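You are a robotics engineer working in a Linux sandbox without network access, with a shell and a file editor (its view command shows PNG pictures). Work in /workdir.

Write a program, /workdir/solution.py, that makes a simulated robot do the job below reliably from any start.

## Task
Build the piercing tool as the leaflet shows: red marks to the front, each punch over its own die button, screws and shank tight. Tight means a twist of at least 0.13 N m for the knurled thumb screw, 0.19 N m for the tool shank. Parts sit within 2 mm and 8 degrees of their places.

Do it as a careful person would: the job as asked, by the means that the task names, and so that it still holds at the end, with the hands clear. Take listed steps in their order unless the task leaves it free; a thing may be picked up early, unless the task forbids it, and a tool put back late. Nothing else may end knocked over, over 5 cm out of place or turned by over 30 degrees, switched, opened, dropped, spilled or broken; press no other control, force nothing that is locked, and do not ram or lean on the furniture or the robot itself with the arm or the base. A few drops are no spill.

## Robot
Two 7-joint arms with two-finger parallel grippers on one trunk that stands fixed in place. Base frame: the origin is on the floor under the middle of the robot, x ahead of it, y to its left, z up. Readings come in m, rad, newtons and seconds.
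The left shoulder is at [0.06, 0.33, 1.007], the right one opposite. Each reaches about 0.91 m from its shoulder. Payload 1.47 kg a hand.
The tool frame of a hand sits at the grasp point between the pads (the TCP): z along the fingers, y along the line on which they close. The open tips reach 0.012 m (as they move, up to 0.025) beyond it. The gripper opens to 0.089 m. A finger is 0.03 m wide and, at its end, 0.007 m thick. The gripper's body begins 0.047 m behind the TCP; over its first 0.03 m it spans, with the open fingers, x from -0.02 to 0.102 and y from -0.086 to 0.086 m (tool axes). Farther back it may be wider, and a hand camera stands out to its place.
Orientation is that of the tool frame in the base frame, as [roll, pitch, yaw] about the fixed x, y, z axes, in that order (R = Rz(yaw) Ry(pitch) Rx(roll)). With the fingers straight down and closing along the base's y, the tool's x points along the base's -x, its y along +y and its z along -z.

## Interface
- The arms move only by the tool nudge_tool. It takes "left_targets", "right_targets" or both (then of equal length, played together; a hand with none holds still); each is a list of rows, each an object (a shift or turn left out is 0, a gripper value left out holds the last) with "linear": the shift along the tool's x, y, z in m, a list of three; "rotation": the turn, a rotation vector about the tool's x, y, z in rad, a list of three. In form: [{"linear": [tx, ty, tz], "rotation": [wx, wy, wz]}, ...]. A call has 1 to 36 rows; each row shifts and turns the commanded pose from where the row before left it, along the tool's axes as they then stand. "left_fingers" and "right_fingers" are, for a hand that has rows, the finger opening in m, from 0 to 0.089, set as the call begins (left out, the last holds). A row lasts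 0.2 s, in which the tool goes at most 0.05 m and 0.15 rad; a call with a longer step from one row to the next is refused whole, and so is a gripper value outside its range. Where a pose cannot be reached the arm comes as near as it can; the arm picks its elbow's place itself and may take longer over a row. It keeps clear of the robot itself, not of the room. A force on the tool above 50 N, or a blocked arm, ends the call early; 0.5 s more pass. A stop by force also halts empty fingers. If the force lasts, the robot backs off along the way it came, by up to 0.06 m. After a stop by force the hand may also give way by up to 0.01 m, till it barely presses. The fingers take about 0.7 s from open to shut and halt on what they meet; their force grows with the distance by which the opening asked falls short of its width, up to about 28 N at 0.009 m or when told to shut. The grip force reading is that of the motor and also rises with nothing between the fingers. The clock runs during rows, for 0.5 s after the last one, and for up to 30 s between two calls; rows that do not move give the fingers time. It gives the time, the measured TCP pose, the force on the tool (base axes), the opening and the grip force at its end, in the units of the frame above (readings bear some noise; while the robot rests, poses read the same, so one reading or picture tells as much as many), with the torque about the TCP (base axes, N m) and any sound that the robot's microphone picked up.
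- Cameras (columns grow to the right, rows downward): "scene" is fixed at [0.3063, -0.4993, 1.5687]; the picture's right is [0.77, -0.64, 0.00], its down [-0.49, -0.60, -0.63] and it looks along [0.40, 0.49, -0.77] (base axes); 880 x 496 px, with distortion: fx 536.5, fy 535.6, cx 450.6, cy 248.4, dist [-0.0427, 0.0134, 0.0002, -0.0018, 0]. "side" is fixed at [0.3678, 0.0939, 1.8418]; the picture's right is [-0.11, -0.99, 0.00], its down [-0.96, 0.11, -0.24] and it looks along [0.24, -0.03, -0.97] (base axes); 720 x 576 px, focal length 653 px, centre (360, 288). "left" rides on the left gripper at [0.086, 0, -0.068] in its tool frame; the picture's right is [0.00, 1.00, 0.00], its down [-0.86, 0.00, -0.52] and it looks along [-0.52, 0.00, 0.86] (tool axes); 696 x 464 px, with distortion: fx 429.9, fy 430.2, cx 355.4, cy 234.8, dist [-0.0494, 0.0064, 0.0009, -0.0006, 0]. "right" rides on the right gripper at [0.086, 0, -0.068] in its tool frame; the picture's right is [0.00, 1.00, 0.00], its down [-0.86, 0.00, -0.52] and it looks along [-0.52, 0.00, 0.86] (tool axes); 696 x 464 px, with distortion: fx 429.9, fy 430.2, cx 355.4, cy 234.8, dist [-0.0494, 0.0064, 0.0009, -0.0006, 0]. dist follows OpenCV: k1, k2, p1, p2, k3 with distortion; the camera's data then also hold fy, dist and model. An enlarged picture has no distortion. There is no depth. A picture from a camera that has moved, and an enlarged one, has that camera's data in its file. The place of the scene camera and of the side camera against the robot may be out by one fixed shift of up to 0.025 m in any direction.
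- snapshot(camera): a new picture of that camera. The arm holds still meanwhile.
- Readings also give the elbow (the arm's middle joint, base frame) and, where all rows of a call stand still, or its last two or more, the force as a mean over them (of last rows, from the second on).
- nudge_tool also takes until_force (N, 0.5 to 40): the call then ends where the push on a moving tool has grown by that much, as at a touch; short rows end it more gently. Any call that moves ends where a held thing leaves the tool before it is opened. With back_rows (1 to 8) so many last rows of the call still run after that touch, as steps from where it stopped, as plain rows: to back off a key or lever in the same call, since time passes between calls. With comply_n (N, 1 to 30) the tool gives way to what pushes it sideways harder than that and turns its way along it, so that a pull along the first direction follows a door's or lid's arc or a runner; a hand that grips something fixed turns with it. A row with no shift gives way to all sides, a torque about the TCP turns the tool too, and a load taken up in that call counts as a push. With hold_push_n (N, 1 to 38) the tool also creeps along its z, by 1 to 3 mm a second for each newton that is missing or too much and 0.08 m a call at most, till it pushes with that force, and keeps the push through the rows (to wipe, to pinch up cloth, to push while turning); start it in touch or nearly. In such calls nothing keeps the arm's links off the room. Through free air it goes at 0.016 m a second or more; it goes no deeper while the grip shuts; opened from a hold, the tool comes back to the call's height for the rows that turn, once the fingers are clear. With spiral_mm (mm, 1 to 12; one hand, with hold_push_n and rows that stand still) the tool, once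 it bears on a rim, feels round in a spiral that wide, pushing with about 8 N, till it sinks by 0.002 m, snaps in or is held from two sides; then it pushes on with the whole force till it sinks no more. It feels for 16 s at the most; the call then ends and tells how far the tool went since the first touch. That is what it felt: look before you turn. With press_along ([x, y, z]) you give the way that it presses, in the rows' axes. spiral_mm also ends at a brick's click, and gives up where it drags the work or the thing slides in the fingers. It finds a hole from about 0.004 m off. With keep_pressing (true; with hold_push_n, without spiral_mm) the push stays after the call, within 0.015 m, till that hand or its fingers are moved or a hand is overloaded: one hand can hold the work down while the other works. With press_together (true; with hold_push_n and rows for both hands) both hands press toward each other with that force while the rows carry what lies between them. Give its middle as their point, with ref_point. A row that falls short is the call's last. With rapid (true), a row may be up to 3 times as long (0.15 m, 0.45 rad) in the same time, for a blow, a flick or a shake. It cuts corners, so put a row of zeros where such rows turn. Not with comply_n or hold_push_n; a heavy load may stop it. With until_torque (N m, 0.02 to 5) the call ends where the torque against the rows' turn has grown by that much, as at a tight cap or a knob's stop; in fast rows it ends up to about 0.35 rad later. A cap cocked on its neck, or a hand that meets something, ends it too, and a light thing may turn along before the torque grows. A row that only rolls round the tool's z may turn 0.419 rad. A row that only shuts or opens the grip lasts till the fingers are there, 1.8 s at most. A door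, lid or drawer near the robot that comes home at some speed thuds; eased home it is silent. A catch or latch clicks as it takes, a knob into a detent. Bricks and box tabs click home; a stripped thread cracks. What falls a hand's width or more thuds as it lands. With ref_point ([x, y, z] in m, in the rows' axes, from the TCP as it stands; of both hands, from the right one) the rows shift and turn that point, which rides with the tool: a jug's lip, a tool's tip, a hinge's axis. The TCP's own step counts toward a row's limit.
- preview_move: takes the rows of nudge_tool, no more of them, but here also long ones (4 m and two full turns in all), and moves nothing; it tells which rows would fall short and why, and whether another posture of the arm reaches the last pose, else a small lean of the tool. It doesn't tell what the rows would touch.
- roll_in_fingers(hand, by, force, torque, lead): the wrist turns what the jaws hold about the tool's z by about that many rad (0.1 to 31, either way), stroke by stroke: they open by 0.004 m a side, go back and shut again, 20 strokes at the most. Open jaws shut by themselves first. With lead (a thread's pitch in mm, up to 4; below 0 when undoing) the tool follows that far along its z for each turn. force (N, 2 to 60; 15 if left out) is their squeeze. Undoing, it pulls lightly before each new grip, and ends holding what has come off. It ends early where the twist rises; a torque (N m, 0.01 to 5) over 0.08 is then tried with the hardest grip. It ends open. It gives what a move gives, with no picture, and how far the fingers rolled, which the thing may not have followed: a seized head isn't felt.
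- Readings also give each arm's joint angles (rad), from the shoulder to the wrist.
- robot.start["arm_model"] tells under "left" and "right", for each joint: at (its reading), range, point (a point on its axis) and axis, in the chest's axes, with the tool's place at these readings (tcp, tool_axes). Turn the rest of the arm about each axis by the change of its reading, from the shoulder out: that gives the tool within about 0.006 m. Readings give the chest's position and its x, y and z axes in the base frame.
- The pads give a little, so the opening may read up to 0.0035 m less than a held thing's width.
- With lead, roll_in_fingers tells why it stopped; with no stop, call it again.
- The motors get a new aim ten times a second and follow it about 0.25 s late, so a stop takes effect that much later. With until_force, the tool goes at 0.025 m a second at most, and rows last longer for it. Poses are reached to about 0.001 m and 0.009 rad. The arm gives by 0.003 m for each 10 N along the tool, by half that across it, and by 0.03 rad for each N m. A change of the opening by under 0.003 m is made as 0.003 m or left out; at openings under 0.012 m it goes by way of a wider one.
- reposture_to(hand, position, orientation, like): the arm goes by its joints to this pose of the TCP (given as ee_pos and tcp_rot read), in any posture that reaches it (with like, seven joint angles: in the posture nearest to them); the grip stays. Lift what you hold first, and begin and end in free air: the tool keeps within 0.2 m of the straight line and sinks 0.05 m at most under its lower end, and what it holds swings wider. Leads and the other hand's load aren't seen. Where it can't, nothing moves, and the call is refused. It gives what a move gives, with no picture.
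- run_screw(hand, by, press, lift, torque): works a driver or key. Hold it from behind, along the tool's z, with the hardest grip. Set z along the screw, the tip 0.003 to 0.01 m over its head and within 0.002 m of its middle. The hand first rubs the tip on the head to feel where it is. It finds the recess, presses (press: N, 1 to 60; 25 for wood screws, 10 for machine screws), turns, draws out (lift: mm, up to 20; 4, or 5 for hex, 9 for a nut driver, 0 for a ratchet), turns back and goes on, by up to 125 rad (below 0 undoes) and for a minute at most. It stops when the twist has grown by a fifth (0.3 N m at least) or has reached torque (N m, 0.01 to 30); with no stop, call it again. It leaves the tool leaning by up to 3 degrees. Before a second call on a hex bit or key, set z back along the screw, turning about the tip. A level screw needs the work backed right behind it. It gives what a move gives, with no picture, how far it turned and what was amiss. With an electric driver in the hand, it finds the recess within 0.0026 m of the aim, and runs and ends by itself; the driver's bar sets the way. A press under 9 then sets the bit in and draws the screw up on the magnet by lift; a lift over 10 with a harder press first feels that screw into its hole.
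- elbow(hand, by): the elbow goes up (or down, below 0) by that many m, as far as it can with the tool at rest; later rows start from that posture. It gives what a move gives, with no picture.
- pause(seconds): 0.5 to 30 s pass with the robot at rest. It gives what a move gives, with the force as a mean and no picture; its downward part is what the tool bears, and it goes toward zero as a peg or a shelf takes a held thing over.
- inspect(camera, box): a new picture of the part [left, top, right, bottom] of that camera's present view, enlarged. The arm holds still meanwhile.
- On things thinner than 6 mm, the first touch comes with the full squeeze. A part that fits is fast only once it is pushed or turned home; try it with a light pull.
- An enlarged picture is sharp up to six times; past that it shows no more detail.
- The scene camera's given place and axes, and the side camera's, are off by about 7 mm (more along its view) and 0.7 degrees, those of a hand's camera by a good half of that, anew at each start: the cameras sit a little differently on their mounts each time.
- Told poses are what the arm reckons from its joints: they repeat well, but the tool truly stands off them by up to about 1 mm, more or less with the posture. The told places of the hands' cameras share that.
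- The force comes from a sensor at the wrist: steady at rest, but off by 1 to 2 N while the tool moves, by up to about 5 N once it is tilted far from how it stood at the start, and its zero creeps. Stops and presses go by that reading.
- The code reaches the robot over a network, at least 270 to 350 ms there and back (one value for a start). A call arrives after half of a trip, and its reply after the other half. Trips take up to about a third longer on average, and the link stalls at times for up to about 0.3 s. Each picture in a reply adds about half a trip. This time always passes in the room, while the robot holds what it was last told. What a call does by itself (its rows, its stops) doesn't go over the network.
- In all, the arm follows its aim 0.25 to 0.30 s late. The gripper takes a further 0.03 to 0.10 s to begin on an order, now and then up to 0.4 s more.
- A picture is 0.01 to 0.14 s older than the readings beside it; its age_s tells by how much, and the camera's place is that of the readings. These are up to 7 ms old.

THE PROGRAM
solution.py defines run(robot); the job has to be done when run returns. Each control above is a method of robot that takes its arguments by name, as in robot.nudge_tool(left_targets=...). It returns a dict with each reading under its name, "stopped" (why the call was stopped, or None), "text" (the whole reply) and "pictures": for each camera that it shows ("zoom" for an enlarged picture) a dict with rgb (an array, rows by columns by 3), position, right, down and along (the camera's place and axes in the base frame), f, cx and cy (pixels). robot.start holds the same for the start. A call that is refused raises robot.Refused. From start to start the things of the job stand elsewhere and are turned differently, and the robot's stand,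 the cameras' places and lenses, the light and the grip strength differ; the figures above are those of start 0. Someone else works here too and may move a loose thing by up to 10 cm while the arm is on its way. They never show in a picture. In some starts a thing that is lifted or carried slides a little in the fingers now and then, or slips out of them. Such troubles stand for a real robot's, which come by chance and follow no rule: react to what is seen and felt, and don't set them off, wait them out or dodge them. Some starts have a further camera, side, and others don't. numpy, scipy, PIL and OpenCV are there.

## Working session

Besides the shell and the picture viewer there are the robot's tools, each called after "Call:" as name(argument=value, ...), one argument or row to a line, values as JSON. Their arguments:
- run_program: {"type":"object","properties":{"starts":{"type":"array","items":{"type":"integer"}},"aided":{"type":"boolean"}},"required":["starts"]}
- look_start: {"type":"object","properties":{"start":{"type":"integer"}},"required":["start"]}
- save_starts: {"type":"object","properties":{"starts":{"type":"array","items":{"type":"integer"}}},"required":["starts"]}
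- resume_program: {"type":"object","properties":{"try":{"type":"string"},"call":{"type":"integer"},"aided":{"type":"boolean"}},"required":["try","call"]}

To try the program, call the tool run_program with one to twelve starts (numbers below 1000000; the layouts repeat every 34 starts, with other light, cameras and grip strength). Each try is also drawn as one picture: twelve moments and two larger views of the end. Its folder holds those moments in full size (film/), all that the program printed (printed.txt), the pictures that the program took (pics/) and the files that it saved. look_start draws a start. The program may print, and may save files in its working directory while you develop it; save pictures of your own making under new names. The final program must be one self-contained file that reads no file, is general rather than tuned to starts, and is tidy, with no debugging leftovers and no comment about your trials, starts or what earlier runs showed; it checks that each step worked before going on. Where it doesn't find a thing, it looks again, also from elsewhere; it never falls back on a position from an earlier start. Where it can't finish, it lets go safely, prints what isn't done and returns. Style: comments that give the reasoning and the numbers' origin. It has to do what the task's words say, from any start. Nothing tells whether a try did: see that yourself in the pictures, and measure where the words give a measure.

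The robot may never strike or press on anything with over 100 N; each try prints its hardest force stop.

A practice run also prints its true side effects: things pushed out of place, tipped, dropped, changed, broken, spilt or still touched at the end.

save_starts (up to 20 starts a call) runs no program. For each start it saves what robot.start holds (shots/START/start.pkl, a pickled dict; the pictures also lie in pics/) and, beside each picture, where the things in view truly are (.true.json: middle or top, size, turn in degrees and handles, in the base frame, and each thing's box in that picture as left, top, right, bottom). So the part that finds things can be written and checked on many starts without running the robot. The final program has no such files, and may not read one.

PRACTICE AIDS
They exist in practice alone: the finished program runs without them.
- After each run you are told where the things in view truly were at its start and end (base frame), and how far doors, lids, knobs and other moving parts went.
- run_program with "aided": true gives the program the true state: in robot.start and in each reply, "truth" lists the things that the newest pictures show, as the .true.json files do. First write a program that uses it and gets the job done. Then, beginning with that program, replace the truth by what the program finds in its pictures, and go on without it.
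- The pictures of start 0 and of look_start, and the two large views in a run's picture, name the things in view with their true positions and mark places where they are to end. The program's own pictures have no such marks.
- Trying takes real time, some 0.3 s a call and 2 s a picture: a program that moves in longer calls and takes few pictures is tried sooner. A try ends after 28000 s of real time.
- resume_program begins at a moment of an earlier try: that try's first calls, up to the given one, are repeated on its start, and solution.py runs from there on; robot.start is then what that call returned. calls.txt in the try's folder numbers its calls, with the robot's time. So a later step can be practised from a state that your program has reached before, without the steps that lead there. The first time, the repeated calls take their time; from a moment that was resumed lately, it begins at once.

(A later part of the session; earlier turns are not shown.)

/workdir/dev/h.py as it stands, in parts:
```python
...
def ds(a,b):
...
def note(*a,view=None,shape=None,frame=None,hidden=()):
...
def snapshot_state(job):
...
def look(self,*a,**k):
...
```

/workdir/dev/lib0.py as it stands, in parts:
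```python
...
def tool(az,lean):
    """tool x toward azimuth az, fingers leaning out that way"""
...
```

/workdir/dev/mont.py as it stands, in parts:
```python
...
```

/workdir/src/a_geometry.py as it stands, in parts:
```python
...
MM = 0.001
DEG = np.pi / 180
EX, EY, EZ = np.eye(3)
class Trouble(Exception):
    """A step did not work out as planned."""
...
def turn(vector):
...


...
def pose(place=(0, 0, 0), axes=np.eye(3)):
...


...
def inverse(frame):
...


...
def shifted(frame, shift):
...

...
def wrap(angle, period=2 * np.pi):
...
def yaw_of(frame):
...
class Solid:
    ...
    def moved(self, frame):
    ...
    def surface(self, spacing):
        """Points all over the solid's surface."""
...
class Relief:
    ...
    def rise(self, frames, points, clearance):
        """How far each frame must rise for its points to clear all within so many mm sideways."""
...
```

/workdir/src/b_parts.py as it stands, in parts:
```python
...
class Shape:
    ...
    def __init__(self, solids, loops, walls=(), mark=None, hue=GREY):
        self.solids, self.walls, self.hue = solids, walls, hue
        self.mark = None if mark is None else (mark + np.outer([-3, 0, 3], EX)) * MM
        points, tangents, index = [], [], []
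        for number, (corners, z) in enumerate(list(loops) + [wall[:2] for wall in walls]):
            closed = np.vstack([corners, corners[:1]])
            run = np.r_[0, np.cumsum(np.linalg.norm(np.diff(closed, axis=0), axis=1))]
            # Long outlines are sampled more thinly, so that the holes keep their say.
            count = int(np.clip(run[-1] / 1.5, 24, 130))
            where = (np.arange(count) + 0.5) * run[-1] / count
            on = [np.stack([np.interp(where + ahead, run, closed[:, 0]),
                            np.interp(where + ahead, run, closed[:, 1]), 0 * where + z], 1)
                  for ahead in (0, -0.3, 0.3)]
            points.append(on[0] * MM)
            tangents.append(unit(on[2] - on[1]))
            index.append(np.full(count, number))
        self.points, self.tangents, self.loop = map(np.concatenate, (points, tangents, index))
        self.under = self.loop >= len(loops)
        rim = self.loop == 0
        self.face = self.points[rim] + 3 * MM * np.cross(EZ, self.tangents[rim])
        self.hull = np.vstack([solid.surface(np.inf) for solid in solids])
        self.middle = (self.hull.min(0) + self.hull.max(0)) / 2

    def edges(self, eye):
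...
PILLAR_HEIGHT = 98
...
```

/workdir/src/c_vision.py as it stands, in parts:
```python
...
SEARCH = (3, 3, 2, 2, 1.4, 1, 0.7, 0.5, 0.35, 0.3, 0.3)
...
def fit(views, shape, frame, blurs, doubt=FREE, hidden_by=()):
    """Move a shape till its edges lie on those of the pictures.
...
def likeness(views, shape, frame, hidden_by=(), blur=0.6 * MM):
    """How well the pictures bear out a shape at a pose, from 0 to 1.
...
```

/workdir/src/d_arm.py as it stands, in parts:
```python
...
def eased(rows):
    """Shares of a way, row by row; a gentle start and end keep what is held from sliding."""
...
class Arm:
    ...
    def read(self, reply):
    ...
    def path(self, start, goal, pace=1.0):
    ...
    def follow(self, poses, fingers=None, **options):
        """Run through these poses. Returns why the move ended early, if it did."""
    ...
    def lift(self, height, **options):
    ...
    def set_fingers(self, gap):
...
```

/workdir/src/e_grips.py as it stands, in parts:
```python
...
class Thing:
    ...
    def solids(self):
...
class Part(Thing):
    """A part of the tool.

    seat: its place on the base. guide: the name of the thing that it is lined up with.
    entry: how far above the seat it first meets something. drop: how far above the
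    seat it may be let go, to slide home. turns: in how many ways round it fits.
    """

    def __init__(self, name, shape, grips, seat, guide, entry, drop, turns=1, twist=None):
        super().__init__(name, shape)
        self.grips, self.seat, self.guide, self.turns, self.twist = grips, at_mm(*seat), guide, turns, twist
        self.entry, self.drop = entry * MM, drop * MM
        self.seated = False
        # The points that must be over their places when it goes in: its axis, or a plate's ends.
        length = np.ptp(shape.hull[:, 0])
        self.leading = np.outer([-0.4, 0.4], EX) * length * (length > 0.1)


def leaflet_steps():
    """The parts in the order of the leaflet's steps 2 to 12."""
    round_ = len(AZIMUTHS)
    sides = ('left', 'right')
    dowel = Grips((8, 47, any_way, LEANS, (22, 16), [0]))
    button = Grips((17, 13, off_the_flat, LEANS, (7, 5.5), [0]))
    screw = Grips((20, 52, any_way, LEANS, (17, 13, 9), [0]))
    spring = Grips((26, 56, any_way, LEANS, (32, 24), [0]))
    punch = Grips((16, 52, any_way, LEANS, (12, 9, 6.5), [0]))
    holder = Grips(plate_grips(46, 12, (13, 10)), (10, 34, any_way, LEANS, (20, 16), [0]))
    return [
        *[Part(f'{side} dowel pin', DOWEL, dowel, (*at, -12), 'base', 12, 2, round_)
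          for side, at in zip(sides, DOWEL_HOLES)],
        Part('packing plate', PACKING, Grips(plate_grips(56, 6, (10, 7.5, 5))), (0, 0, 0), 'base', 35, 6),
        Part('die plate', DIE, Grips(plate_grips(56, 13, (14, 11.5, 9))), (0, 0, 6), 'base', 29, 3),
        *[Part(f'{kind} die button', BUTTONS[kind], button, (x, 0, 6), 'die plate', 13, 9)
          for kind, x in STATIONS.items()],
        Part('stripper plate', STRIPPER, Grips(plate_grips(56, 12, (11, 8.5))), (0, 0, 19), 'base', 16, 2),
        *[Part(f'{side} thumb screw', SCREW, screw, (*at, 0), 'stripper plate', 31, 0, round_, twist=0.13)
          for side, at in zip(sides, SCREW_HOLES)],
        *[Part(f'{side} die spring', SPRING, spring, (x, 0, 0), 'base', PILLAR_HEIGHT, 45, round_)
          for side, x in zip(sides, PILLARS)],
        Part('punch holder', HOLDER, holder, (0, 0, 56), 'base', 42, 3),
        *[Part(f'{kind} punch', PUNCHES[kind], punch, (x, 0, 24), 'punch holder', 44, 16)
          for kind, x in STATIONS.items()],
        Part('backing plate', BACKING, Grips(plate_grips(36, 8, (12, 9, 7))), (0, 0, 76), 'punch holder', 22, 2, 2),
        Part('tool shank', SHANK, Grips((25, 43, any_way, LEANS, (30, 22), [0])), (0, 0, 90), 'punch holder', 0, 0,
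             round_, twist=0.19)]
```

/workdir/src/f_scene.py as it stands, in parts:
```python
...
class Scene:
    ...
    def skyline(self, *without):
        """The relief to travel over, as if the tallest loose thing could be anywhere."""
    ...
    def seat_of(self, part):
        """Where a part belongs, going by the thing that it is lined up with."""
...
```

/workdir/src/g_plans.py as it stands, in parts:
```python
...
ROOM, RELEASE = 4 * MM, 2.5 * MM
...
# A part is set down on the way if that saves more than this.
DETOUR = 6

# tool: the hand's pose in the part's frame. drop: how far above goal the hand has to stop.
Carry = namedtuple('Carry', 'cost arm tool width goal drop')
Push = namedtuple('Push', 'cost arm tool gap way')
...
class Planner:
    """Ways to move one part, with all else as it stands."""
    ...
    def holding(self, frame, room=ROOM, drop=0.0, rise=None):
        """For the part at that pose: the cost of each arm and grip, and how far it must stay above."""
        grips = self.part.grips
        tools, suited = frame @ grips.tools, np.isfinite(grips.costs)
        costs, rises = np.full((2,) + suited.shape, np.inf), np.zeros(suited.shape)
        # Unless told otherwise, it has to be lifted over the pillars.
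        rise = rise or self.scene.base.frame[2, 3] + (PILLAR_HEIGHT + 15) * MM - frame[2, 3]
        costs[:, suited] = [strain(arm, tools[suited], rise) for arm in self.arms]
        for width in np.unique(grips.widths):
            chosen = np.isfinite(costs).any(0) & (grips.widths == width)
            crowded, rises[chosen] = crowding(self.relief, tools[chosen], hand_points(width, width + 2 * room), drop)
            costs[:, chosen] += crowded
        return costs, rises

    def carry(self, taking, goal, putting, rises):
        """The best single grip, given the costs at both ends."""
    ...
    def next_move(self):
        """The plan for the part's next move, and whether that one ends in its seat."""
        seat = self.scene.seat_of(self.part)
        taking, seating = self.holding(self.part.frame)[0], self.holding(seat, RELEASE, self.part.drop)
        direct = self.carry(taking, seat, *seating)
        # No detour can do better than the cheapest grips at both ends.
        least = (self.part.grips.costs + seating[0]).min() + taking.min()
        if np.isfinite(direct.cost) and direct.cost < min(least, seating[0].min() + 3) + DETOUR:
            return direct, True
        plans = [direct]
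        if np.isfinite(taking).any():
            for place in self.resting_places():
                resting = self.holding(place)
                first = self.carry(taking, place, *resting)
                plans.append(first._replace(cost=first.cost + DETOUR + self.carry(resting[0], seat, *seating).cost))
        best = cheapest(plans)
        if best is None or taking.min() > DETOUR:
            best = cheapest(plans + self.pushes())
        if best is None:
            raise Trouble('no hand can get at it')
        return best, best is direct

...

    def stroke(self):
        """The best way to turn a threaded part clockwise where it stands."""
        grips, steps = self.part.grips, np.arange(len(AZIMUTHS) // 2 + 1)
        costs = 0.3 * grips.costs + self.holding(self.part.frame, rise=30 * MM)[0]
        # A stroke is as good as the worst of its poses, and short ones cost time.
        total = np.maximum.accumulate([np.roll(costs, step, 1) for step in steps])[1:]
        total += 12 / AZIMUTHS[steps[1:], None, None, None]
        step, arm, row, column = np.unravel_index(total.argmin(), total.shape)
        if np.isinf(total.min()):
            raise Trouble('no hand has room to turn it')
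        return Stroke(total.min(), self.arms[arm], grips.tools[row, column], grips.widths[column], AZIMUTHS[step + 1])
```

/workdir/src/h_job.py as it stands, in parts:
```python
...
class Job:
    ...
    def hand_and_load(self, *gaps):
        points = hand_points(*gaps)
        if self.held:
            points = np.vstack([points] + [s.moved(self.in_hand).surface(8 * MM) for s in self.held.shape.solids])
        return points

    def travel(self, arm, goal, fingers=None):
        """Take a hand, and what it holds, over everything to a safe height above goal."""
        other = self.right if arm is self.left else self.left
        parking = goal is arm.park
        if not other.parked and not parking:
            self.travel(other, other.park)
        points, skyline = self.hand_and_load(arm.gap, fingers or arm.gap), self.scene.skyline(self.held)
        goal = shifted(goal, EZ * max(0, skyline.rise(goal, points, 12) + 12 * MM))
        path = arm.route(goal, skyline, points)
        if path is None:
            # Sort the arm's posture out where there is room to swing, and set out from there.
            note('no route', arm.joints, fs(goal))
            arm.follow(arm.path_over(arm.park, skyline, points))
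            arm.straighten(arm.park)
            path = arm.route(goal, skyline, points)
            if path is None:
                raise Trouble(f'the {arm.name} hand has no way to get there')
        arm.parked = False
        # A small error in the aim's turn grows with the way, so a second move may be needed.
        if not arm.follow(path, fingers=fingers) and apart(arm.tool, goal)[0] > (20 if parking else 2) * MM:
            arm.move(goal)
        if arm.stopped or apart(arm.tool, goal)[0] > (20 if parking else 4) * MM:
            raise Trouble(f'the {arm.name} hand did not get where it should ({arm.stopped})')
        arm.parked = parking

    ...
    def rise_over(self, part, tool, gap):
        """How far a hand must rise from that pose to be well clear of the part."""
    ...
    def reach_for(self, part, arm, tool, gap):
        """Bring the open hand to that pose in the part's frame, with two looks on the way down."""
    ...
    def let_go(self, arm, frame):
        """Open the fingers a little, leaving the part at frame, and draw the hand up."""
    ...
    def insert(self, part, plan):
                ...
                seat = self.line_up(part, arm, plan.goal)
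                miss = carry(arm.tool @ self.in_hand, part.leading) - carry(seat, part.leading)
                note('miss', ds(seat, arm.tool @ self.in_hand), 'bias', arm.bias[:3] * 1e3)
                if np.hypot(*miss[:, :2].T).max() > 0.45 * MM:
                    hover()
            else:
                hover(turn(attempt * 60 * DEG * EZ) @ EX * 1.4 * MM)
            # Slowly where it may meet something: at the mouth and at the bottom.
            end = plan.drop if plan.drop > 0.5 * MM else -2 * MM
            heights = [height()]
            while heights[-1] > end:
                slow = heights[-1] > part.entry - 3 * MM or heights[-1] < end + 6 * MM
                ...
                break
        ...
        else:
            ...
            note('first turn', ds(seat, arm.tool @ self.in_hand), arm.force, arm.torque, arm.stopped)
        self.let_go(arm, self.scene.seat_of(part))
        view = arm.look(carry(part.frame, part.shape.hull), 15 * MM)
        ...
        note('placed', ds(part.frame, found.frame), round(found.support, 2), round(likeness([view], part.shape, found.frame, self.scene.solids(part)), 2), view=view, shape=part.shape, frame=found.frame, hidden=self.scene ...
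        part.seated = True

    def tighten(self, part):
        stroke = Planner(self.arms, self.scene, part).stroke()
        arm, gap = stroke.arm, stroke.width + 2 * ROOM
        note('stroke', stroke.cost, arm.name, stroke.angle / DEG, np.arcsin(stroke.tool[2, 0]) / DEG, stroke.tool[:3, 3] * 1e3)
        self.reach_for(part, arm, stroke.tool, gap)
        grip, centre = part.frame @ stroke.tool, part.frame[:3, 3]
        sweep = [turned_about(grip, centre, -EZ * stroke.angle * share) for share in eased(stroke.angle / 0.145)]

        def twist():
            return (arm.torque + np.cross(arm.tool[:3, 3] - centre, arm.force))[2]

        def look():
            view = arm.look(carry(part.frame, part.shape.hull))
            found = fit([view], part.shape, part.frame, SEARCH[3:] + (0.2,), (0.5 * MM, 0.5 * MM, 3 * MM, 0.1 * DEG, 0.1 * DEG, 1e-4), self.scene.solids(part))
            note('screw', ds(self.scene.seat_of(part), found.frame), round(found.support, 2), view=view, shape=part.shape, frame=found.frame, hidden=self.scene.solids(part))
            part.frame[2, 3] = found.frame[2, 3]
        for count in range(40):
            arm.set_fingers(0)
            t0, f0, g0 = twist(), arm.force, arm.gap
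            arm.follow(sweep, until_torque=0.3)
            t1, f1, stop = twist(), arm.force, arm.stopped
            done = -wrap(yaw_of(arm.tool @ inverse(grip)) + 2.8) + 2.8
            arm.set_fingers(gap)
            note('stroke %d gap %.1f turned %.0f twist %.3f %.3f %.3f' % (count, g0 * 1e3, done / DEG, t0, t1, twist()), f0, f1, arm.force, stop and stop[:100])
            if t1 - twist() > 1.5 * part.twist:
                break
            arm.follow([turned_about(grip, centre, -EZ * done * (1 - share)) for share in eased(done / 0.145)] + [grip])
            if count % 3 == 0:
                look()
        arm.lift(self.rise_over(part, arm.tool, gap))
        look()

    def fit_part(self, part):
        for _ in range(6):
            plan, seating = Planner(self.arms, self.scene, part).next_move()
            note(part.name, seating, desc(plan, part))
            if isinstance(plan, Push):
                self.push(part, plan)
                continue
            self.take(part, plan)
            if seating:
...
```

```bash
cd /workdir; python3 - <<'E'
import re
p='src/h_job.py'; s=open(p).read()
a=s.index("    def tighten(self, part):"); b=s.index("    def fit_part(self, part):")
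s=s[:a]+'''    def tighten(self, part):
        """Run a threaded part down in strokes, and go on till the wrist feels the twist asked for."""
        seat = self.scene.seat_of(part)
        stroke = Planner(self.arms, self.scene, part).stroke(seat)
        arm, gap = stroke.arm, stroke.width + 2 * ROOM
        note('stroke', stroke.cost, arm.name, stroke.angle / DEG, np.arcsin(stroke.tool[2, 0]) / DEG, stroke.tool[:3, 3] * 1e3)
        part.frame = pose(part.frame[:3, 3], seat[:3, :3])
        self.reach_for(part, arm, stroke.tool, gap)
        centre, lead = part.frame[:3, 3].copy(), 0

        def swing(start, end):
            """Poses between two angles, clockwise from the start of a stroke, sinking with the thread."""
            return [pose(centre - EZ * lead * angle, turn(-angle * EZ) @ seat[:3, :3]) @ stroke.tool
                    for angle in start + (end - start) * eased(abs(end - start) / 0.145)]

        def load():
            return np.r_[arm.force, (arm.torque + np.cross(arm.tool[:3, 3] - centre, arm.force))[2]]
        for count in range(int(12 * 2 * np.pi / stroke.angle)):
            arm.set_fingers(0)
            gripped = abs(arm.gap - stroke.width) < 2.5 * MM
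            g0 = arm.gap
            stop = arm.follow(swing(0, stroke.angle), until_torque=part.twist + 0.2) if gripped else None
            angle = np.pi / 2 - wrap(yaw_of(arm.tool @ inverse(seat @ stroke.tool)) + np.pi / 2)
            # The sensor's zero wanders, so only the change on letting go counts.
            held = load()
            arm.set_fingers(gap)
            *pull, twist = held - load()
            note('stroke %d gap %.1f turned %.0f twist %.3f' % (count, g0 * 1e3, angle / DEG, twist), np.array(pull), centre * 1e3, stop and stop[:70])
            # The pull shows where the axis truly is: the arm gives 0.15 mm for each newton.
            centre += np.multiply(pull, (0.07 * MM, 0.07 * MM, 0))
            arm.follow(swing(angle, 0) + swing(0, 1e-3))
            resists = twist > 1.4 * part.twist or 'torque' in (stop or '')
            if resists or not gripped or count % 3 == 2:
                centre[2] = self.inspect(part, arm, part.frame)[2, 3]
                part.frame[2, 3] = centre[2]
                if resists and centre[2] < seat[2, 3] + 1.5 * MM:
                    break
        else:
            raise Trouble('it does not get tight')
        arm.lift(self.rise_over(part, arm.tool, gap))

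    def inspect(self, part, arm, frame):
        view = arm.look(carry(frame, part.shape.hull), 15 * MM)
        doubt = (0.7 * MM, 0.7 * MM, 3 * MM, 0.3 * DEG, 0.3 * DEG, DEG)
        found = fit([view], part.shape, frame, SEARCH[3:] + (0.2,), doubt, self.scene.solids(part))
        note('placed', ds(self.scene.seat_of(part), found.frame), round(found.support, 2), round(likeness([view], part.shape, found.frame, self.scene.solids(part)), 2), view=view, shape=part.shape, frame=found.frame, hidden=self.scene.solids(part))
        return found.frame

'''+s[b:]
a=s.index("        self.let_go(arm, self.scene.seat_of(part))"); b=s.index("        part.seated = True")
s=s[:a]+'''        self.let_go(arm, shifted(self.scene.seat_of(part), EZ * part.thread))
        self.inspect(part, arm, part.frame)
'''+s[b:]
s=s.replace("centre, lead = part.frame[:3, 3].copy(), 0","centre = part.frame[:3, 3].copy()").replace("pose(centre - EZ * lead * angle, turn","pose(centre, turn").replace(", sinking with the thread","")
s=s.replace("            end = plan.drop if plan.drop > 0.5 * MM else -2 * MM","            end = part.thread + (plan.drop if plan.drop > 0.5 * MM else -2 * MM)")
s=s.replace("""            points = np.vstack([points] + [s.moved(self.in_hand).surface(8 * MM) for s in self.held.shape.solids])
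        return points""","""            points = np.vstack([points] + [s.moved(self.in_hand).surface(8 * MM) for s in self.held.shape.solids])
        return points""")
s=s.replace("""        goal = shifted(goal, EZ * max(0, skyline.rise(goal, points, 12) + 12 * MM))
""","""        if self.held:
            # Leave room under the load, in case it has slid down in the fingers.
            points = np.vstack([points, carry(self.in_hand, self.held.shape.solids[0].surface(8 * MM) - EZ * SLIDE)])
        goal = shifted(goal, EZ * max(0, skyline.rise(goal, points, 12) + 12 * MM))
""").replace("self.held.shape.solids[0].surface(8 * MM) - EZ * SLIDE","self.held.shape.skin - EZ * SLIDE")
s=s.replace("""[points] + [s.moved(self.in_hand).surface(8 * MM) for s in self.held.shape.solids])""","""[points, carry(self.in_hand, self.held.shape.skin)])""")
open(p,'w').write(s)
p='src/b_parts.py'; s=open(p).read()
s=s.replace("        self.middle = (self.hull.min(0) + self.hull.max(0)) / 2\n","        self.skin = np.vstack([solid.surface(8 * MM) for solid in solids])\n        self.middle = (self.hull.min(0) + self.hull.max(0)) / 2\n")
open(p,'w').write(s)
p='src/g_plans.py'; s=open(p).read()
s=s.replace("DETOUR = 6\n","DETOUR = 6\n# How far a part may slide down in the fingers and still be held.\nSLIDE = 20 * MM\n")
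s=s.replace("(PILLAR_HEIGHT + 15) * MM - frame[2, 3]","(PILLAR_HEIGHT + 12) * MM + SLIDE - frame[2, 3]")
s=s.replace("    def stroke(self):\n        \"\"\"The best way to turn a threaded part clockwise where it stands.\"\"\"","    def stroke(self, seat):\n        \"\"\"The best way to turn a threaded part clockwise, right down to its seat.\"\"\"")
s=s.replace("self.holding(self.part.frame, rise=30 * MM)[0]","self.holding(seat, rise=35 * MM)[0]")
s=s.replace("""        seat = self.scene.seat_of(self.part)
        taking, seating = self.holding(self.part.frame)[0], self.holding(seat, RELEASE, self.part.drop)
""","""        seat = self.scene.seat_of(self.part)
        taking = self.holding(self.part.frame)[0]
        seating = self.holding(shifted(seat, EZ * self.part.thread), RELEASE, self.part.drop)
""")
open(p,'w').write(s)
p='src/e_grips.py'; s=open(p).read()
s=s.replace("turns=1, twist=None):","turns=1, thread=0, twist=None):")
s=s.replace("self.entry, self.drop = entry * MM, drop * MM","self.entry, self.drop, self.thread = entry * MM, drop * MM, thread * MM")
s=s.replace("seat it may be let go, to slide home. turns: in how many ways round it fits.","seat it may be let go, to slide home. turns: in how many ways round it fits.\n    thread: how far it is screwed down, and twist: how tightly (N m).")
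s=s.replace("(*at, 0), 'stripper plate', 31, 0, round_, twist=0.13)","(*at, -5), 'stripper plate', 36, 0, round_, 5, 0.13)")
s=s.replace("(0, 0, 90), 'punch holder', 0, 0,\n             round_, twist=0.19)]","(0, 0, 84), 'punch holder', 6, 0,\n             round_, 6, 0.19)]")
open(p,'w').write(s)
E
cat > dev/e6.py <<'E'
@guarded
def run(job):
    for part in job.scene.parts[11:]:
        if part.seated: continue
        snapshot_state(job); job.fit_part(part)
    snapshot_state(job)
E
dev/build.sh dev/st.py dev/h.py dev/e6.py; python3 -c "
import sys; sys.path.insert(0,'.')
exec(open('src/a_geometry.py').read()+open('src/b_parts.py').read()+open('src/e_grips.py').read())
print([(i,p.name) for i,p in enumerate(leaflet_steps())])"
```

```text
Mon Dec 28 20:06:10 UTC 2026
[(0, 'left dowel pin'), (1, 'right dowel pin'), (2, 'packing plate'), (3, 'die plate'), (4, 'round die button'), (5, 'square die button'), (6, 'oblong die button'), (7, 'triangular die button'), (8, 'stripper plate'), (9, 'left thumb screw'), (10, 'right thumb screw'), (11, 'left die spring'), (12, 'right die spring'), (13, 'punch holder'), (14, 'round punch'), (15, 'square punch'), (16, 'oblong punch'), (17, 'triangular punch'), (18, 'backing plate'), (19, 'tool shank')]
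```

Call:
resume_program(
  try="runs/018_start2",
  call=33,
  aided=true,
)

```text
start 2: the program ran to its end; ended at 589 s after 287 calls; force stops 0; side effects: die shank is still touched; picture: runs/026_start2/film.png
truly, at the start (base frame, m): packing plate middle [0.606, 0.336, 0.761], turned -74.0 degrees; die plate middle [0.688, 0.36, 0.764], turned -74.0 degrees; stripper plate middle [0.771, 0.385, 0.764], turned -74.0 degrees; punch holder middle [0.861, 0.447, 0.775], turned 118.0 degrees; backing plate middle [0.568, 0.138, 0.762], turned -83.0 degrees; round die button middle [0.614, -0.127, 0.77], turned -102.0 degrees; round punch middle [0.671, -0.139, 0.772], turned -102.0 degrees; square die button middle [0.603, -0.176, 0.77], turned -102.0 degrees; square punch middle [0.661, -0.188, 0.772], turned -102.0 degrees; oblong die button middle [0.593, -0.225, 0.77], turned -102.0 degrees; oblong punch middle [0.651, -0.237, 0.772], turned -102.0 degrees; triangular die button middle [0.583, -0.274, 0.77], turned -102.0 degrees; triangular punch middle [0.641, -0.286, 0.772], turned -102.0 degrees; dowel pin middle [0.725, -0.15, 0.769], turned -102.0 degrees; die spring middle [0.784, -0.163, 0.792], turned -102.0 degrees; dowel pin middle [0.715, -0.199, 0.769], turned -102.0 degrees
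truly, at the end (base frame, m): packing plate middle [0.606, 0.336, 0.761], turned -74.0 degrees; die plate middle [0.688, 0.36, 0.764], turned -74.0 degrees; stripper plate middle [0.771, 0.385, 0.764], turned -74.0 degrees; punch holder middle [0.711, 0.03, 0.835], turned -90.0 degrees; backing plate middle [0.711, 0.03, 0.842], turned -90.0 degrees; round die button middle [0.614, -0.127, 0.77], turned -102.0 degrees; round punch middle [0.711, 0.073, 0.812], turned -74.0 degrees; square die button middle [0.603, -0.176, 0.77], turned -102.0 degrees; oblong die button middle [0.593, -0.225, 0.77], turned -102.0 degrees; oblong punch middle [0.711, 0.01, 0.812], turned -90.0 degrees; triangular die button middle [0.583, -0.274, 0.77], turned -102.0 degrees; triangular punch middle [0.711, -0.014, 0.812], turned -90.0 degrees; dowel pin middle [0.725, -0.15, 0.769], turned -102.0 degrees; die spring middle [0.711, 0.108, 0.79], turned -86.0 degrees; dowel pin middle [0.715, -0.199, 0.769], turned -102.0 degrees; die spring middle [0.711, -0.048, 0.79], turned -91.0 degrees
Traceback (most recent call last):
  File "solution.py", line 1674, in run
    try: body(job)
         ~~~~^^^^^
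  File "solution.py", line 1682, in run
    snapshot_state(job); job.fit_part(part)
                         ~~~~~~~~~~~~^^^^^^
  File "solution.py", line 1602, in fit_part
    self.insert(part, plan)
    ~~~~~~~~~~~^^^^^^^^^^^^
  File "solution.py", line 1536, in insert
    raise Trouble('it does not go in')
<run_path>.Trouble: it does not go in
```

```bash
cd /workdir; grep -v -E "seen|shut|^[0-9]+ down" runs/026*/log.txt | cut -c1-190 | head -120
```

```text
33 left die spring True  0.9 r az140 l25 at [ 0  0 30] w26 d0.0 spare 78 44 tw -31 -20 to [711 107 761] y-0
42 held [ 0.35 -0.28 -0.29] [-0.43 -0.37 -0.07] 0.86 0.93
42 guide [ 0.42  0.06 -0.15] [-0.    0.   -0.03] 0.89 [0.09 0.06 0.24]
47 held [ 0.37 -0.25 -0.27] [-0.39 -0.33 -0.06] 0.86 0.94
47 guide [ 0.26 -0.1  -0.02] [-0.    0.   -0.03] 0.9 [0.09 0.06 0.23]
47 miss [  0.16   0.21 100.99] [-0.04  0.07 -0.  ] bias [-0.28  0.2  -0.37]
48   down to [-0.19  0.37 -0.42] [-0.    0.07 -0.03] [0.4 0.5 1.9] None
51 placed [0.1  0.72 0.  ] [ 0.02 -0.06  0.02] 0.78 0.91
51 right die spring True  0.7 r az110 l20 at [ 0  0 29] w26 d0.0 spare 92 104 tw 1 4 to [711 -49 761] y-0
60 held [ 0.1  -0.29 -0.11] [-0.5  -0.11 -0.04] 0.78 0.89
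60 guide [ 0.16 -0.09 -0.3 ] [ 0.   -0.   -0.04] 0.94 [0.07 0.07 0.23]
66 held [ 0.13 -0.32 -0.2 ] [-0.48 -0.11 -0.04] 0.8 0.92
66 guide [ 0.11 -0.14 -0.51] [ 0.   -0.    0.02] 0.93 [0.07 0.07 0.24]
66 miss [ -0.2    0.07 100.67] [ 0.27 -0.08 -0.03] bias [ 0.13  0.2  -0.14]
67   down to [ 0.17  0.18 -0.66] [ 0.24 -0.1  -0.04] [ 0.9 -0.3 -0.7] None
70 placed [-0.    0.09 -0.86] [ 0.04 -0.13 -0.01] 0.83 0.9
70 punch holder False  6.9 l az-90 l30 at [ 0 -1 22] w10 d0.0 spare 41 163 tw -29 66 to [686 240 739] y120
81 held [ 0.34 -0.84 -1.54] [-0.84 -0.23 -0.04] 0.5 0.67
83 set down [0.55 0.9  2.01] [ 0.26  0.02 -0.2 ] [-0.2 -0.7 -1.9] stopped in row 14 (l
85 punch holder True  0.3 l az20 l15 at [ 0  0 18] w10 d0.0 spare 126 50 tw -64 49 to [711  29 817] y-0
94 held [ 0.04  0.14 -0.09] [-0.09  0.24  0.82] 0.72 0.85
94 guide [ 0.08  0.78 -0.16] [-0.   -0.    0.13] 0.9 [0.23 0.09 0.54]
101 held [ 0.06  0.12 -0.17] [-0.05  0.09  0.83] 0.71 0.85
101 guide [-0.06  0.68 -0.05] [-0.  -0.   0.1] 0.87 [0.21 0.1  0.54]
101 miss [ 0.04  0.36 45.39] [ 0.22 -0.06 -0.19] bias [-0.02  0.03 -0.2 ]
105   down to [ 0.87  0.   -0.19] [-0.22 -0.4  -0.  ] [-1.4 -0.1  0.8] None
108 placed [-0.28  0.65  0.07] [-0.07  0.    0.09] 0.73 0.8
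108 round punch True  1.8 r az170 l35 at [-6  1 49] w16 d5.3 spare 164 46 tw -67 -60 to [711  72 785] y-0
118 held [ 0.19 -0.    0.23] [0.01 0.03 0.  ] 0.59 0.8
118 guide [ 0.11  0.31 -0.09] [-0.   -0.   -0.01] 0.69 [0.14 0.13 0.4 ]
121 held [-0.01  0.08  0.24] [0.08 0.14 0.03] 0.56 0.82
121 guide [0.13 0.26 0.02] [-0. -0.  0.] 0.74 [0.14 0.17 0.44]
121 miss [-0.29  0.12 46.97] [ 0.04  0.24 -0.03] bias [-0.7   0.3  -0.52]
122   down to [-0.36  0.17  5.07] [-0.    0.23  0.03] [ 0.8  0.2 -0.1] None
125 placed [-0.11  0.41  0.42] [-0.06 -0.01  0.  ] 0.5 0.76
125 square punch True  3.4 l az30 l40 at [ 6  3 50] w16 d15.5 spare 58 134 tw 46 52 to [711  49 785] y-0
136 held [-0.1  -0.05 -0.21] [-0.11  0.18  0.  ] 0.72 0.94
136 guide [ 0.15  0.94 -0.02] [0.   0.   0.07] 0.64 [0.12 0.08 0.54]
144 held [ 0.03  0.1  -0.07] [ 0.02  0.02 -0.01] 0.73 0.92
144 guide [-0.06  0.89 -0.05] [-0.   0.   0.1] 0.64 [0.14 0.1  0.51]
144 miss [ 0.51  0.16 47.67] [ 0.07 -0.27  0.14] bias [-0.25 -0.23 -0.16]
148   down to [-0.2   0.34 15.8 ] [0.12 0.2  0.08] [-0.9 -0.6 -0.2] None
151 placed [-0.12  0.52 -1.54] [-0.08 -0.01 -0.  ] 0.53 0.76
151 oblong punch True  3.4 r az180 l45 at [-7  0 51] w16 d5.8 spare 164 55 tw -90 -79 to [711   9 785] y-0
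162 held [ 0.36 -0.02  0.02] [-0.   -0.16  0.  ] 0.62 0.91
162 guide [-0.34  0.29 -0.  ] [ 0.   -0.    0.05] 0.68 [0.13 0.09 0.53]
168 held [ 0.34 -0.01 -0.11] [-0.   -0.19  0.  ] 0.63 0.91
168 guide [-0.47  0.38 -0.07] [-0.   -0.    0.08] 0.64 [0.14 0.11 0.53]
168 miss [-0.29 -0.11 47.12] [-0.03 -0.21 -0.12] bias [-0.88  0.14 -0.58]
169   down to [-0.57  0.33  6.03] [-0.02 -0.18 -0.13] [ 0.7 -0.1  0.2] None
172 placed [-0.08  0.17 -0.81] [-0.03 -0.01  0.  ] 0.62 0.84
172 triangular punch True  1.9 r az170 l25 at [-7  1 49] w16 d2.5 spare 180 54 tw -74 -61 to [711 -14 785] y-0
181 held [ 0.41 -0.68  0.01] [-0.34 -0.21 -0.15] 0.7 0.9
181 guide [-0.29  0.39  0.07] [ 0.   -0.   -0.04] 0.76 [0.16 0.12 0.49]
188 held [ 0.44 -0.63 -0.05] [-0.31 -0.22 -0.14] 0.7 0.88
188 guide [-0.29  0.29  0.  ] [-0.   -0.   -0.02] 0.69 [0.16 0.13 0.47]
188 miss [-0.1  -0.25 47.25] [ 0.09 -0.07  0.01] bias [-0.54  0.17 -0.49]
189   down to [0.28 0.63 2.83] [ 0.07 -0.11 -0.01] [ 0.7 -0.3 -0.2] None
192 placed [0.19 0.27 0.53] [-0.05  0.03  0.  ] 0.53 0.75
192 backing plate True  0.9 l az0 l25 at [5 0 2] w36 d0.0 spare 222 42 tw 76 72 to [711  29 837] y-0
202 held [-0.26  0.05  0.32] [ 0.02 -0.07 -0.09] 0.8 0.87
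202 guide [0. 0. 0.] [0. 0. 0.] 0.0 [1.5 1.5 0.7]
206 held [-0.11  0.05  0.14] [ 0.01 -0.18 -0.06] 0.73 0.8
206 guide [0. 0. 0.] [0. 0. 0.] 0.0 [1.5 1.5 0.7]
206 miss [ 0.32 -0.16 24.78] [-0.11 -0.27  0.05] bias [-0.18 -0.5  -0.18]
207   down to [ 0.31  0.83 -0.65] [-0.01 -0.22  0.1 ] [-0.6  1.8 -1.6] None
210 placed [ 0.13  0.29 -1.93] [-0.   -0.02 -0.03] 0.76 0.84
210 tool shank True  0.1 r az120 l15 at [ 0  0 17] w25 d0.0 spare 88 41 tw -16 -1 to [711  29 845] y-0
220 held [ 0.34 -0.52 -0.08] [-0.62 -0.43  0.03] 0.57 0.73
220 guide [ 0.63 -0.4   0.1 ] [ 0.    0.   -0.01] 0.8 [0.25 0.11 0.57]
230 held [ 0.31 -0.16 -0.44] [-0.16 -0.13 -0.  ] 0.41 0.62
230 guide [ 0.38 -0.79  0.09] [ 0.   -0.    0.03] 0.89 [1.03 0.14 0.67]
230 miss [-0.35  0.84  9.47] [ 0.39  0.23 -0.05] bias [ 0.11  0.32 -0.3 ]
234   down to [-0.25  1.    9.38] [ 0.45  0.14 -0.01] [1.4 2.3 5.5] None
241 held [ 0.19 -0.04 -0.48] [-0.03 -0.02 -0.01] 0.39 0.62
241 guide [ 0.42 -1.03  0.11] [ 0.   -0.    0.01] 0.85 [0.64 0.14 0.66]
241 miss [-0.53  0.79  9.19] [ 0.35  0.06 -0.31] bias [ 0.12  0.23 -0.2 ]
249   down to [-0.21  0.43  9.16] [0.01 0.26 0.08] [ 2.1  3.1 11.2] None
264   down to [-0.94  0.23  8.36] [ 0.12  0.07 -0.27] [ 3.3 -3.3 14.5] None
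269   down to [-0.42 -0.81  8.35] [-0.03  0.1   0.28] [ 5.9 -1.1 16.1] None
284   down to [ 0.71 -1.19  7.03] [-0.16  0.1   0.  ] [ 3.9  4.5 10.5] None
298   down to [ 1.15 -0.12  7.13] [-0.21  0.07 -0.11] [-5.7  3.3  1.6] None
304   down to [-0.11  1.21  7.83] [-0.04 -0.11 -0.29] [-4.8 -3.7  2.7] None
319   down to [-0.32  0.89  9.24] [-0.06  0.03 -0.14] [-7.1 -6.8  4.9] None
320 Traceback (most recent call last):
  File "solution.py", line 1674, in run
    try: body(job)
         ~~~~^^^^^
  File "solution.py", line 1682, in run
    snapshot_state(job); job.fit_part(part)
                         ~~~~~~~~~~~~^^^^^^
  File "solution.py", line 1602, in fit_part
    self.insert(part, plan)
    ~~~~~~~~~~~^^^^^^^^^^^^
  File "solution.py", line 1536, in insert
    raise Trouble('it does not go in')
<run_path>.Trouble: it does not go in
```

```bash
cd /workdir; ls runs/026*/n02[1-9]*; python3 dev/mont.py v/a.jpg 3 560 runs/026*/n0210_placed.jpg runs/026*/n021[2-6]_seen.jpg runs/026*/n0220_held.jpg runs/026*/n0230_held.jpg runs/026*/n0230_guide.jpg; sed -n '/^22[0-9] /,/^250 /p' runs/026*/trace.txt | cut -c1-200 | head -30
```

```text
runs/026_start2/n0210_placed.jpg
runs/026_start2/n0213_seen.jpg
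runs/026_start2/n0215_seen.jpg
runs/026_start2/n0220_guide.jpg
runs/026_start2/n0220_held.jpg
runs/026_start2/n0230_guide.jpg
runs/026_start2/n0230_held.jpg
runs/026_start2/n0241_guide.jpg
runs/026_start2/n0241_held.jpg
221 442.7 nudge r 5 {} [704.6  25.9 900.7] [ 0.76  0.86 -0.43  1.12  0.39  0.96 -0.2 ] F [ 0.6 -0.6 -1.4] T [0.08 0.1  0.04] gap 0.025 
222 443.9 nudge r 2 {} [705.1  25.9 894.1] [ 0.75  0.86 -0.42  1.13  0.4   0.95 -0.2 ] F [ 0.7 -0.5 -0.8] T [0.06 0.13 0.05] gap 0.025 
223 445.4 nudge r 3 {} [704.7  25.6 894.5] [ 0.75  0.86 -0.42  1.13  0.39  0.95 -0.2 ] F [ 0.8 -0.7 -1.6] T [0.1  0.12 0.05] gap 0.025 
224 446.9 nudge r 3 {} [704.9  26.9 892.5] [ 0.75  0.86 -0.41  1.14  0.4   0.93 -0.21] F [ 1.2  0.8 -3.8] T [0.19 0.03 0.04] gap 0.025 
225 448.4 nudge r 3 {} [703.9  26.  895.4] [ 0.75  0.86 -0.42  1.13  0.39  0.95 -0.2 ] F [-0.6 -0.3 -1.3] T [0.14 0.11 0.06] gap 0.025 
226 449.9 nudge r 3 {} [704.7  26.5 894.9] [ 0.75  0.86 -0.41  1.13  0.39  0.95 -0.2 ] F [ 0.3  1.3 -1.2] T [ 0.22  0.11 -0.02] gap 0.0246 
227 451.4 nudge r 3 {} [704.4  26.4 895. ] [ 0.75  0.86 -0.41  1.13  0.39  0.95 -0.2 ] F [0.3 2.3 0.1] T [0.1  0.21 0.04] gap 0.0246 
228 453.0 nudge r 3 {} [705.   26.4 894.9] [ 0.76  0.87 -0.45  1.12  0.42  0.95 -0.21] F [ 0.7  2.3 -0.6] T [0.17 0.2  0.08] gap 0.0246 
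229 454.5 nudge r 3 {} [704.7  26.4 894.9] [ 0.77  0.87 -0.45  1.12  0.42  0.95 -0.21] F [0.5 1.6 0.2] T [0.12 0.2  0.04] gap 0.0246 
231 456.4 nudge r 2 {} [705.2  26.5 894.9] [ 0.76  0.87 -0.45  1.11  0.42  0.96 -0.21] F [ 1.1  1.9 -0.9] T [0.29 0.13 0.04] gap 0.0246 
232 457.9 nudge r 3 {} [704.6  26.5 894.9] [ 0.76  0.87 -0.44  1.12  0.42  0.95 -0.21] F [ 3.4  4.1 -0.6] T [0.2  0.   0.05] gap 0.0246 
233 459.4 nudge r 3 {} [704.2  26.6 895.1] [ 0.76  0.87 -0.45  1.12  0.41  0.96 -0.21] F [ 3.   4.6 -0.1] T [-0.04  0.1   0.  ] gap 0.0246 
234 461.5 nudge r 6 {'until_force': 12} [704.9  26.4 894.9] [ 0.76  0.87 -0.44  1.12  0.41  0.95 -0.21] F [1.4 2.3 5.5] T [0.18 0.22 0.05] gap 0.0246 
235 462.8 nudge r 2 {} [704.9  26.4 894.9] [ 0.76  0.87 -0.44  1.12  0.41  0.95 -0.21] F [0.9 2.  6.5] T [0.18 0.22 0.05] gap 0.0246 
236 464.2 nudge r 2 {} [704.9  26.4 894.9] [ 0.76  0.87 -0.44  1.12  0.41  0.95 -0.21] F [1.3 2.5 5.5] T [0.16 0.2  0.04] gap 0.0246 
237 465.6 nudge r 3 {} [705.1  26.5 894.9] [ 0.76  0.87 -0.44  1.11  0.41  0.96 -0.21] F [1.9 1.9 5. ] T [0.27 0.   0.02] gap 0.0246 
238 467.1 nudge r 3 {} [704.8  26.5 895. ] [ 0.76  0.88 -0.44  1.1   0.41  0.97 -0.2 ] F [1.2 2.5 6.2] T [ 0.11  0.08 -0.04] gap 0.0246 
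239 468.6 nudge r 3 {} [704.7  26.5 895. ] [ 0.76  0.87 -0.44  1.11  0.41  0.96 -0.21] F [3.2 3.6 5.6] T [ 0.12  0.07 -0.02] gap 0.0246 
240 470.1 nudge r 3 {} [704.5  26.5 895. ] [ 0.76  0.87 -0.44  1.11  0.41  0.96 -0.2 ] F [4.2 3.5 5.1] T [0.14 0.02 0.05] gap 0.0246 
242 471.9 nudge r 2 {} [704.6  26.5 895. ] [ 0.76  0.87 -0.44  1.11  0.41  0.96 -0.2 ] F [4.  3.6 5.2] T [0.12 0.01 0.05] gap 0.0246 
243 473.4 nudge r 3 {} [704.7  26.5 894.9] [ 0.76  0.87 -0.43  1.11  0.4   0.96 -0.2 ] F [4.7 4.7 4.8] T [ 0.05 -0.11  0.05] gap 0.0246 
244 474.9 nudge r 3 {} [704.3  26.5 895. ] [ 0.75  0.87 -0.43  1.11  0.4   0.97 -0.2 ] F [3.  3.7 6.3] T [0.05 0.02 0.03] gap 0.0246 
245 476.3 nudge r 3 {} [704.4  26.4 895. ] [ 0.75  0.87 -0.43  1.11  0.4   0.97 -0.2 ] F [5.1 5.5 5.7] T [ 0.08 -0.04 -0.03] gap 0.0246 
246 477.8 nudge r 3 {} [704.4  26.4 895. ] [ 0.75  0.87 -0.42  1.11  0.4   0.97 -0.2 ] F [5.6 5.5 5.5] T [ 0.09 -0.1  -0.03] gap 0.0246 
247 479.3 nudge r 3 {} [703.1  26.4 895.2] [ 0.75  0.87 -0.42  1.1   0.39  0.98 -0.2 ] F [2.9 4.7 6.3] T [0.   0.07 0.02] gap 0.025 
248 480.8 nudge r 3 {} [704.2  26.1 895.1] [ 0.74  0.87 -0.42  1.1   0.4   0.98 -0.2 ] F [3.2 4.4 6.8] T [0.14 0.06 0.07] gap 0.0246 
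249 482.9 nudge r 6 {'until_force': 12} [704.4  26.1 894.9] [ 0.74  0.87 -0.42  1.11  0.4   0.96 -0.2 ] F [ 2.1  3.1 11.2] T [0.17 0.06 0.05] gap 0.0246 
250 484.3 nudge r 2 {} [704.5  26.1 894.9] [ 0.74  0.87 -0.42  1.11  0.4   0.96 -0.2 ] F [ 2.2  3.5 11.3] T [0.12 0.06 0.04] gap 0.0246 
```

View /workdir/v/a.jpg

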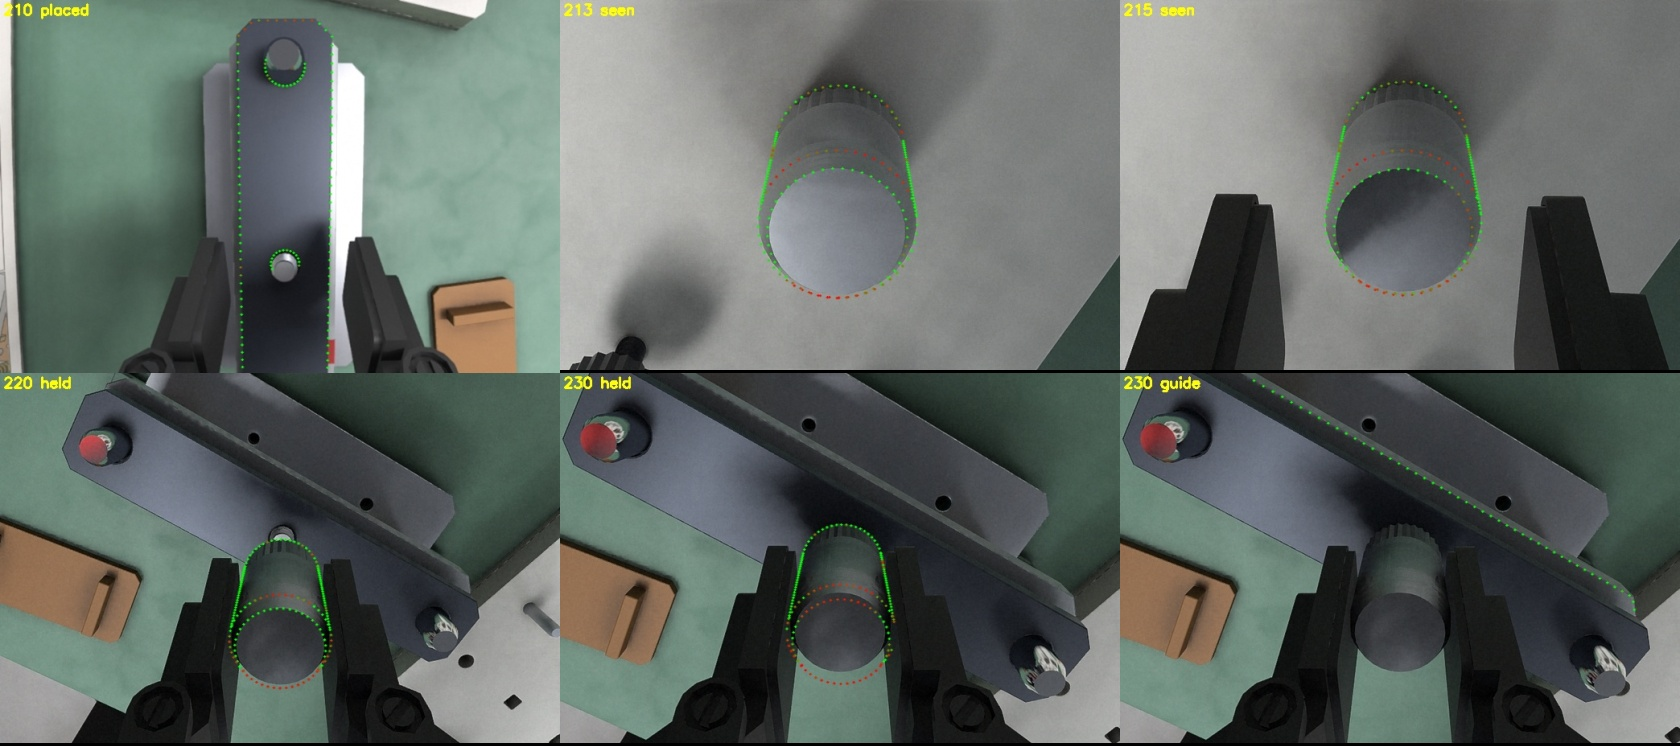

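```bash
cd /workdir; cat dev/common.py | head -60; ls runs/026*/pics | head -8; ls runs/026*/pics | wc -l; head -c 600 runs/026*/calls.txt; tail -3 runs/026*/calls.txt
```

```text
import sys,glob,pickle,json,os,time
src=''.join(open(f).read() for f in sorted(glob.glob('/workdir/src/[a-z]_*.py')))
exec(compile(src,'solution_src','exec'))
sys.path.insert(0,'/workdir/dev')
from mont import mont
np.set_printoptions(precision=3,suppress=True,linewidth=160)
def campose(p):
    u,_,vt=np.linalg.svd(np.stack([p['right'],p['down'],p['along']],1)); return pose(p['position'],u@vt)
def draw(view,items,scale=1):
    im=view.rgb[...,::-1].astype(np.uint8).copy()
    if scale!=1: im=cv2.resize(im,None,fx=scale,fy=scale,interpolation=cv2.INTER_CUBIC)
    for it in items:
        shape,frame=it[:2]; hid=it[2] if len(it)>2 else ()
        pts,ac,f,w,_=measure_edges(view,shape,frame,0.4*MM,list(hid)+(view.fingers if shape is not PADS else []))
        if len(pts)==0: continue
        for p,ww in zip(view.project(pts),w):
            q=((p+0.5)*scale-0.5)*16
            cv2.circle(im,(int(q[0]),int(q[1])),14,(0,int(255*min(1,ww*2)),int(255*max(0,1-ww*2))),-1,cv2.LINE_AA,4)
    return im
def loadpics(run):
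    out=[]
    for f in sorted(glob.glob(run+'/pics/*.png')):
        p=json.load(open(f[:-4]+'.json')); p['rgb']=cv2.imread(f)[...,::-1].copy(); p['file']=os.path.basename(f); out.append(p)
    return out
def asview(d):
    v=View.__new__(View); v.__dict__.update(d); return v
def rectify(v,frame,xr,yr,ppm=4,grid=10,gamma=1):
    xs=np.arange(xr[0],xr[1],1/ppm); ys=np.arange(yr[1],yr[0],-1/ppm)
    X,Y=np.meshgrid(xs,ys); P=carry(frame,np.stack([X,Y,0*X],-1)*MM)
    im=(255*(sample(v.rgb,v.project(P))/255)**gamma)[...,::-1].astype(np.uint8).copy(); o=im.copy()
    for x in range(int(np.ceil(xr[0]/grid))*grid,int(xr[1]),grid):
        u=int((x-xr[0])*ppm); cv2.line(o,(u,0),(u,9999),(0,255,255) if x else (0,0,255),1)
    for y in range(int(np.ceil(yr[0]/grid))*grid,int(yr[1]),grid):
        u=int((yr[1]-y)*ppm); cv2.line(o,(0,u),(9999,u),(0,255,255) if y else (0,0,255),1)
    im=cv2.addWeighted(im,0.78,o,0.22,0)
    for x in range(int(np.ceil(xr[0]/grid/2))*grid*2,int(xr[1]),2*grid): cv2.putText(im,str(x),(int((x-xr[0])*ppm),12),0,0.4,(0,0,255),1)
    for y in range(int(np.ceil(yr[0]/grid/2))*grid*2,int(yr[1]),2*grid): cv2.putText(im,str(y),(0,int((yr[1]-y)*ppm)),0,0.4,(0,0,255),1)
    return im
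def loadlog(run):
    log,truth=pickle.load(open(run+'/log.pkl','rb')); out=[]; mounts={}
    for name,tag,d in log:
        v=asview(d); v.rgb=v.rgb.astype(np.float32); v.tone=np.log(cv2.GaussianBlur(v.rgb,(0,0),0.8)+25); v.fingers=[q.moved(v.tool) for q in finger_solids(v.gap)]
        v.told=v.mount.copy(); v.mount=mounts.setdefault(name,v.mount.copy()); v.arm=name; v.tag=tag; out.append(v)
    return out,truth
def fs(f): return '%s yaw %.2f tilt %.2f'%(np.round(f[:3,3]*1e3,1),yaw_of(f)/DEG,tilt_of(f)/DEG)
def ds(a,b):
    d=inverse(a)@b; return '%s %s'%(np.round(d[:3,3]*1e3,2),np.round(turn_vector(d[:3,:3])/DEG,2))
def load_job(run,n):
    g=dict(globals()); import io,builtins,base64,zlib
    h=open('/workdir/dev/h.py').read().replace("open('trace.txt','w')","sys.stdout").replace("open('log.txt','w')","sys.stdout")
    exec(compile(h,'h','exec'),globals())
    globals()['STATE']=base64.b64encode(zlib.compress(open(f'{run}/state_{n:04d}.pkl','rb').read()))
    class R: start={}; Refused=Exception
    return make_job(R())
045_right.json
045_right.png
047_zoom.json
047_zoom.png
050_zoom.json
050_zoom.png
056_zoom.json
056_zoom.png
98
1 3.6 s reposture_to
2 7.3 s reposture_to
3 10.0 s nudge_tool
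4 10.3 s snapshot
5 13.0 s nudge_tool
6 13.4 s snapshot
7 16.6 s nudge_tool
8 17.0 s snapshot
9 19.7 s nudge_tool
10 20.0 s snapshot
11 24.4 s nudge_tool
12 24.7 s snapshot
13 28.5 s nudge_tool
14 28.9 s snapshot
15 32.9 s nudge_tool
16 33.2 s snapshot
17 35.9 s nudge_tool
18 36.2 s snapshot
19 40.8 s nudge_tool
20 43.7 s nudge_tool
21 44.0 s snapshot
22 46.7 s nudge_tool
23 47.1 s snapshot
24 50.0 s nudge_tool
25 50.3 s snapshot
26 52.8 s nudge_tool
27 53.1 s snapshot
28 58.0 s nudge_tool
29 58.4 s snapshot
30 61.9 s nudge_tool
31 318 585.7 s nudge_tool
319 587.8 s nudge_tool
320 589.2 s nudge_tool
```

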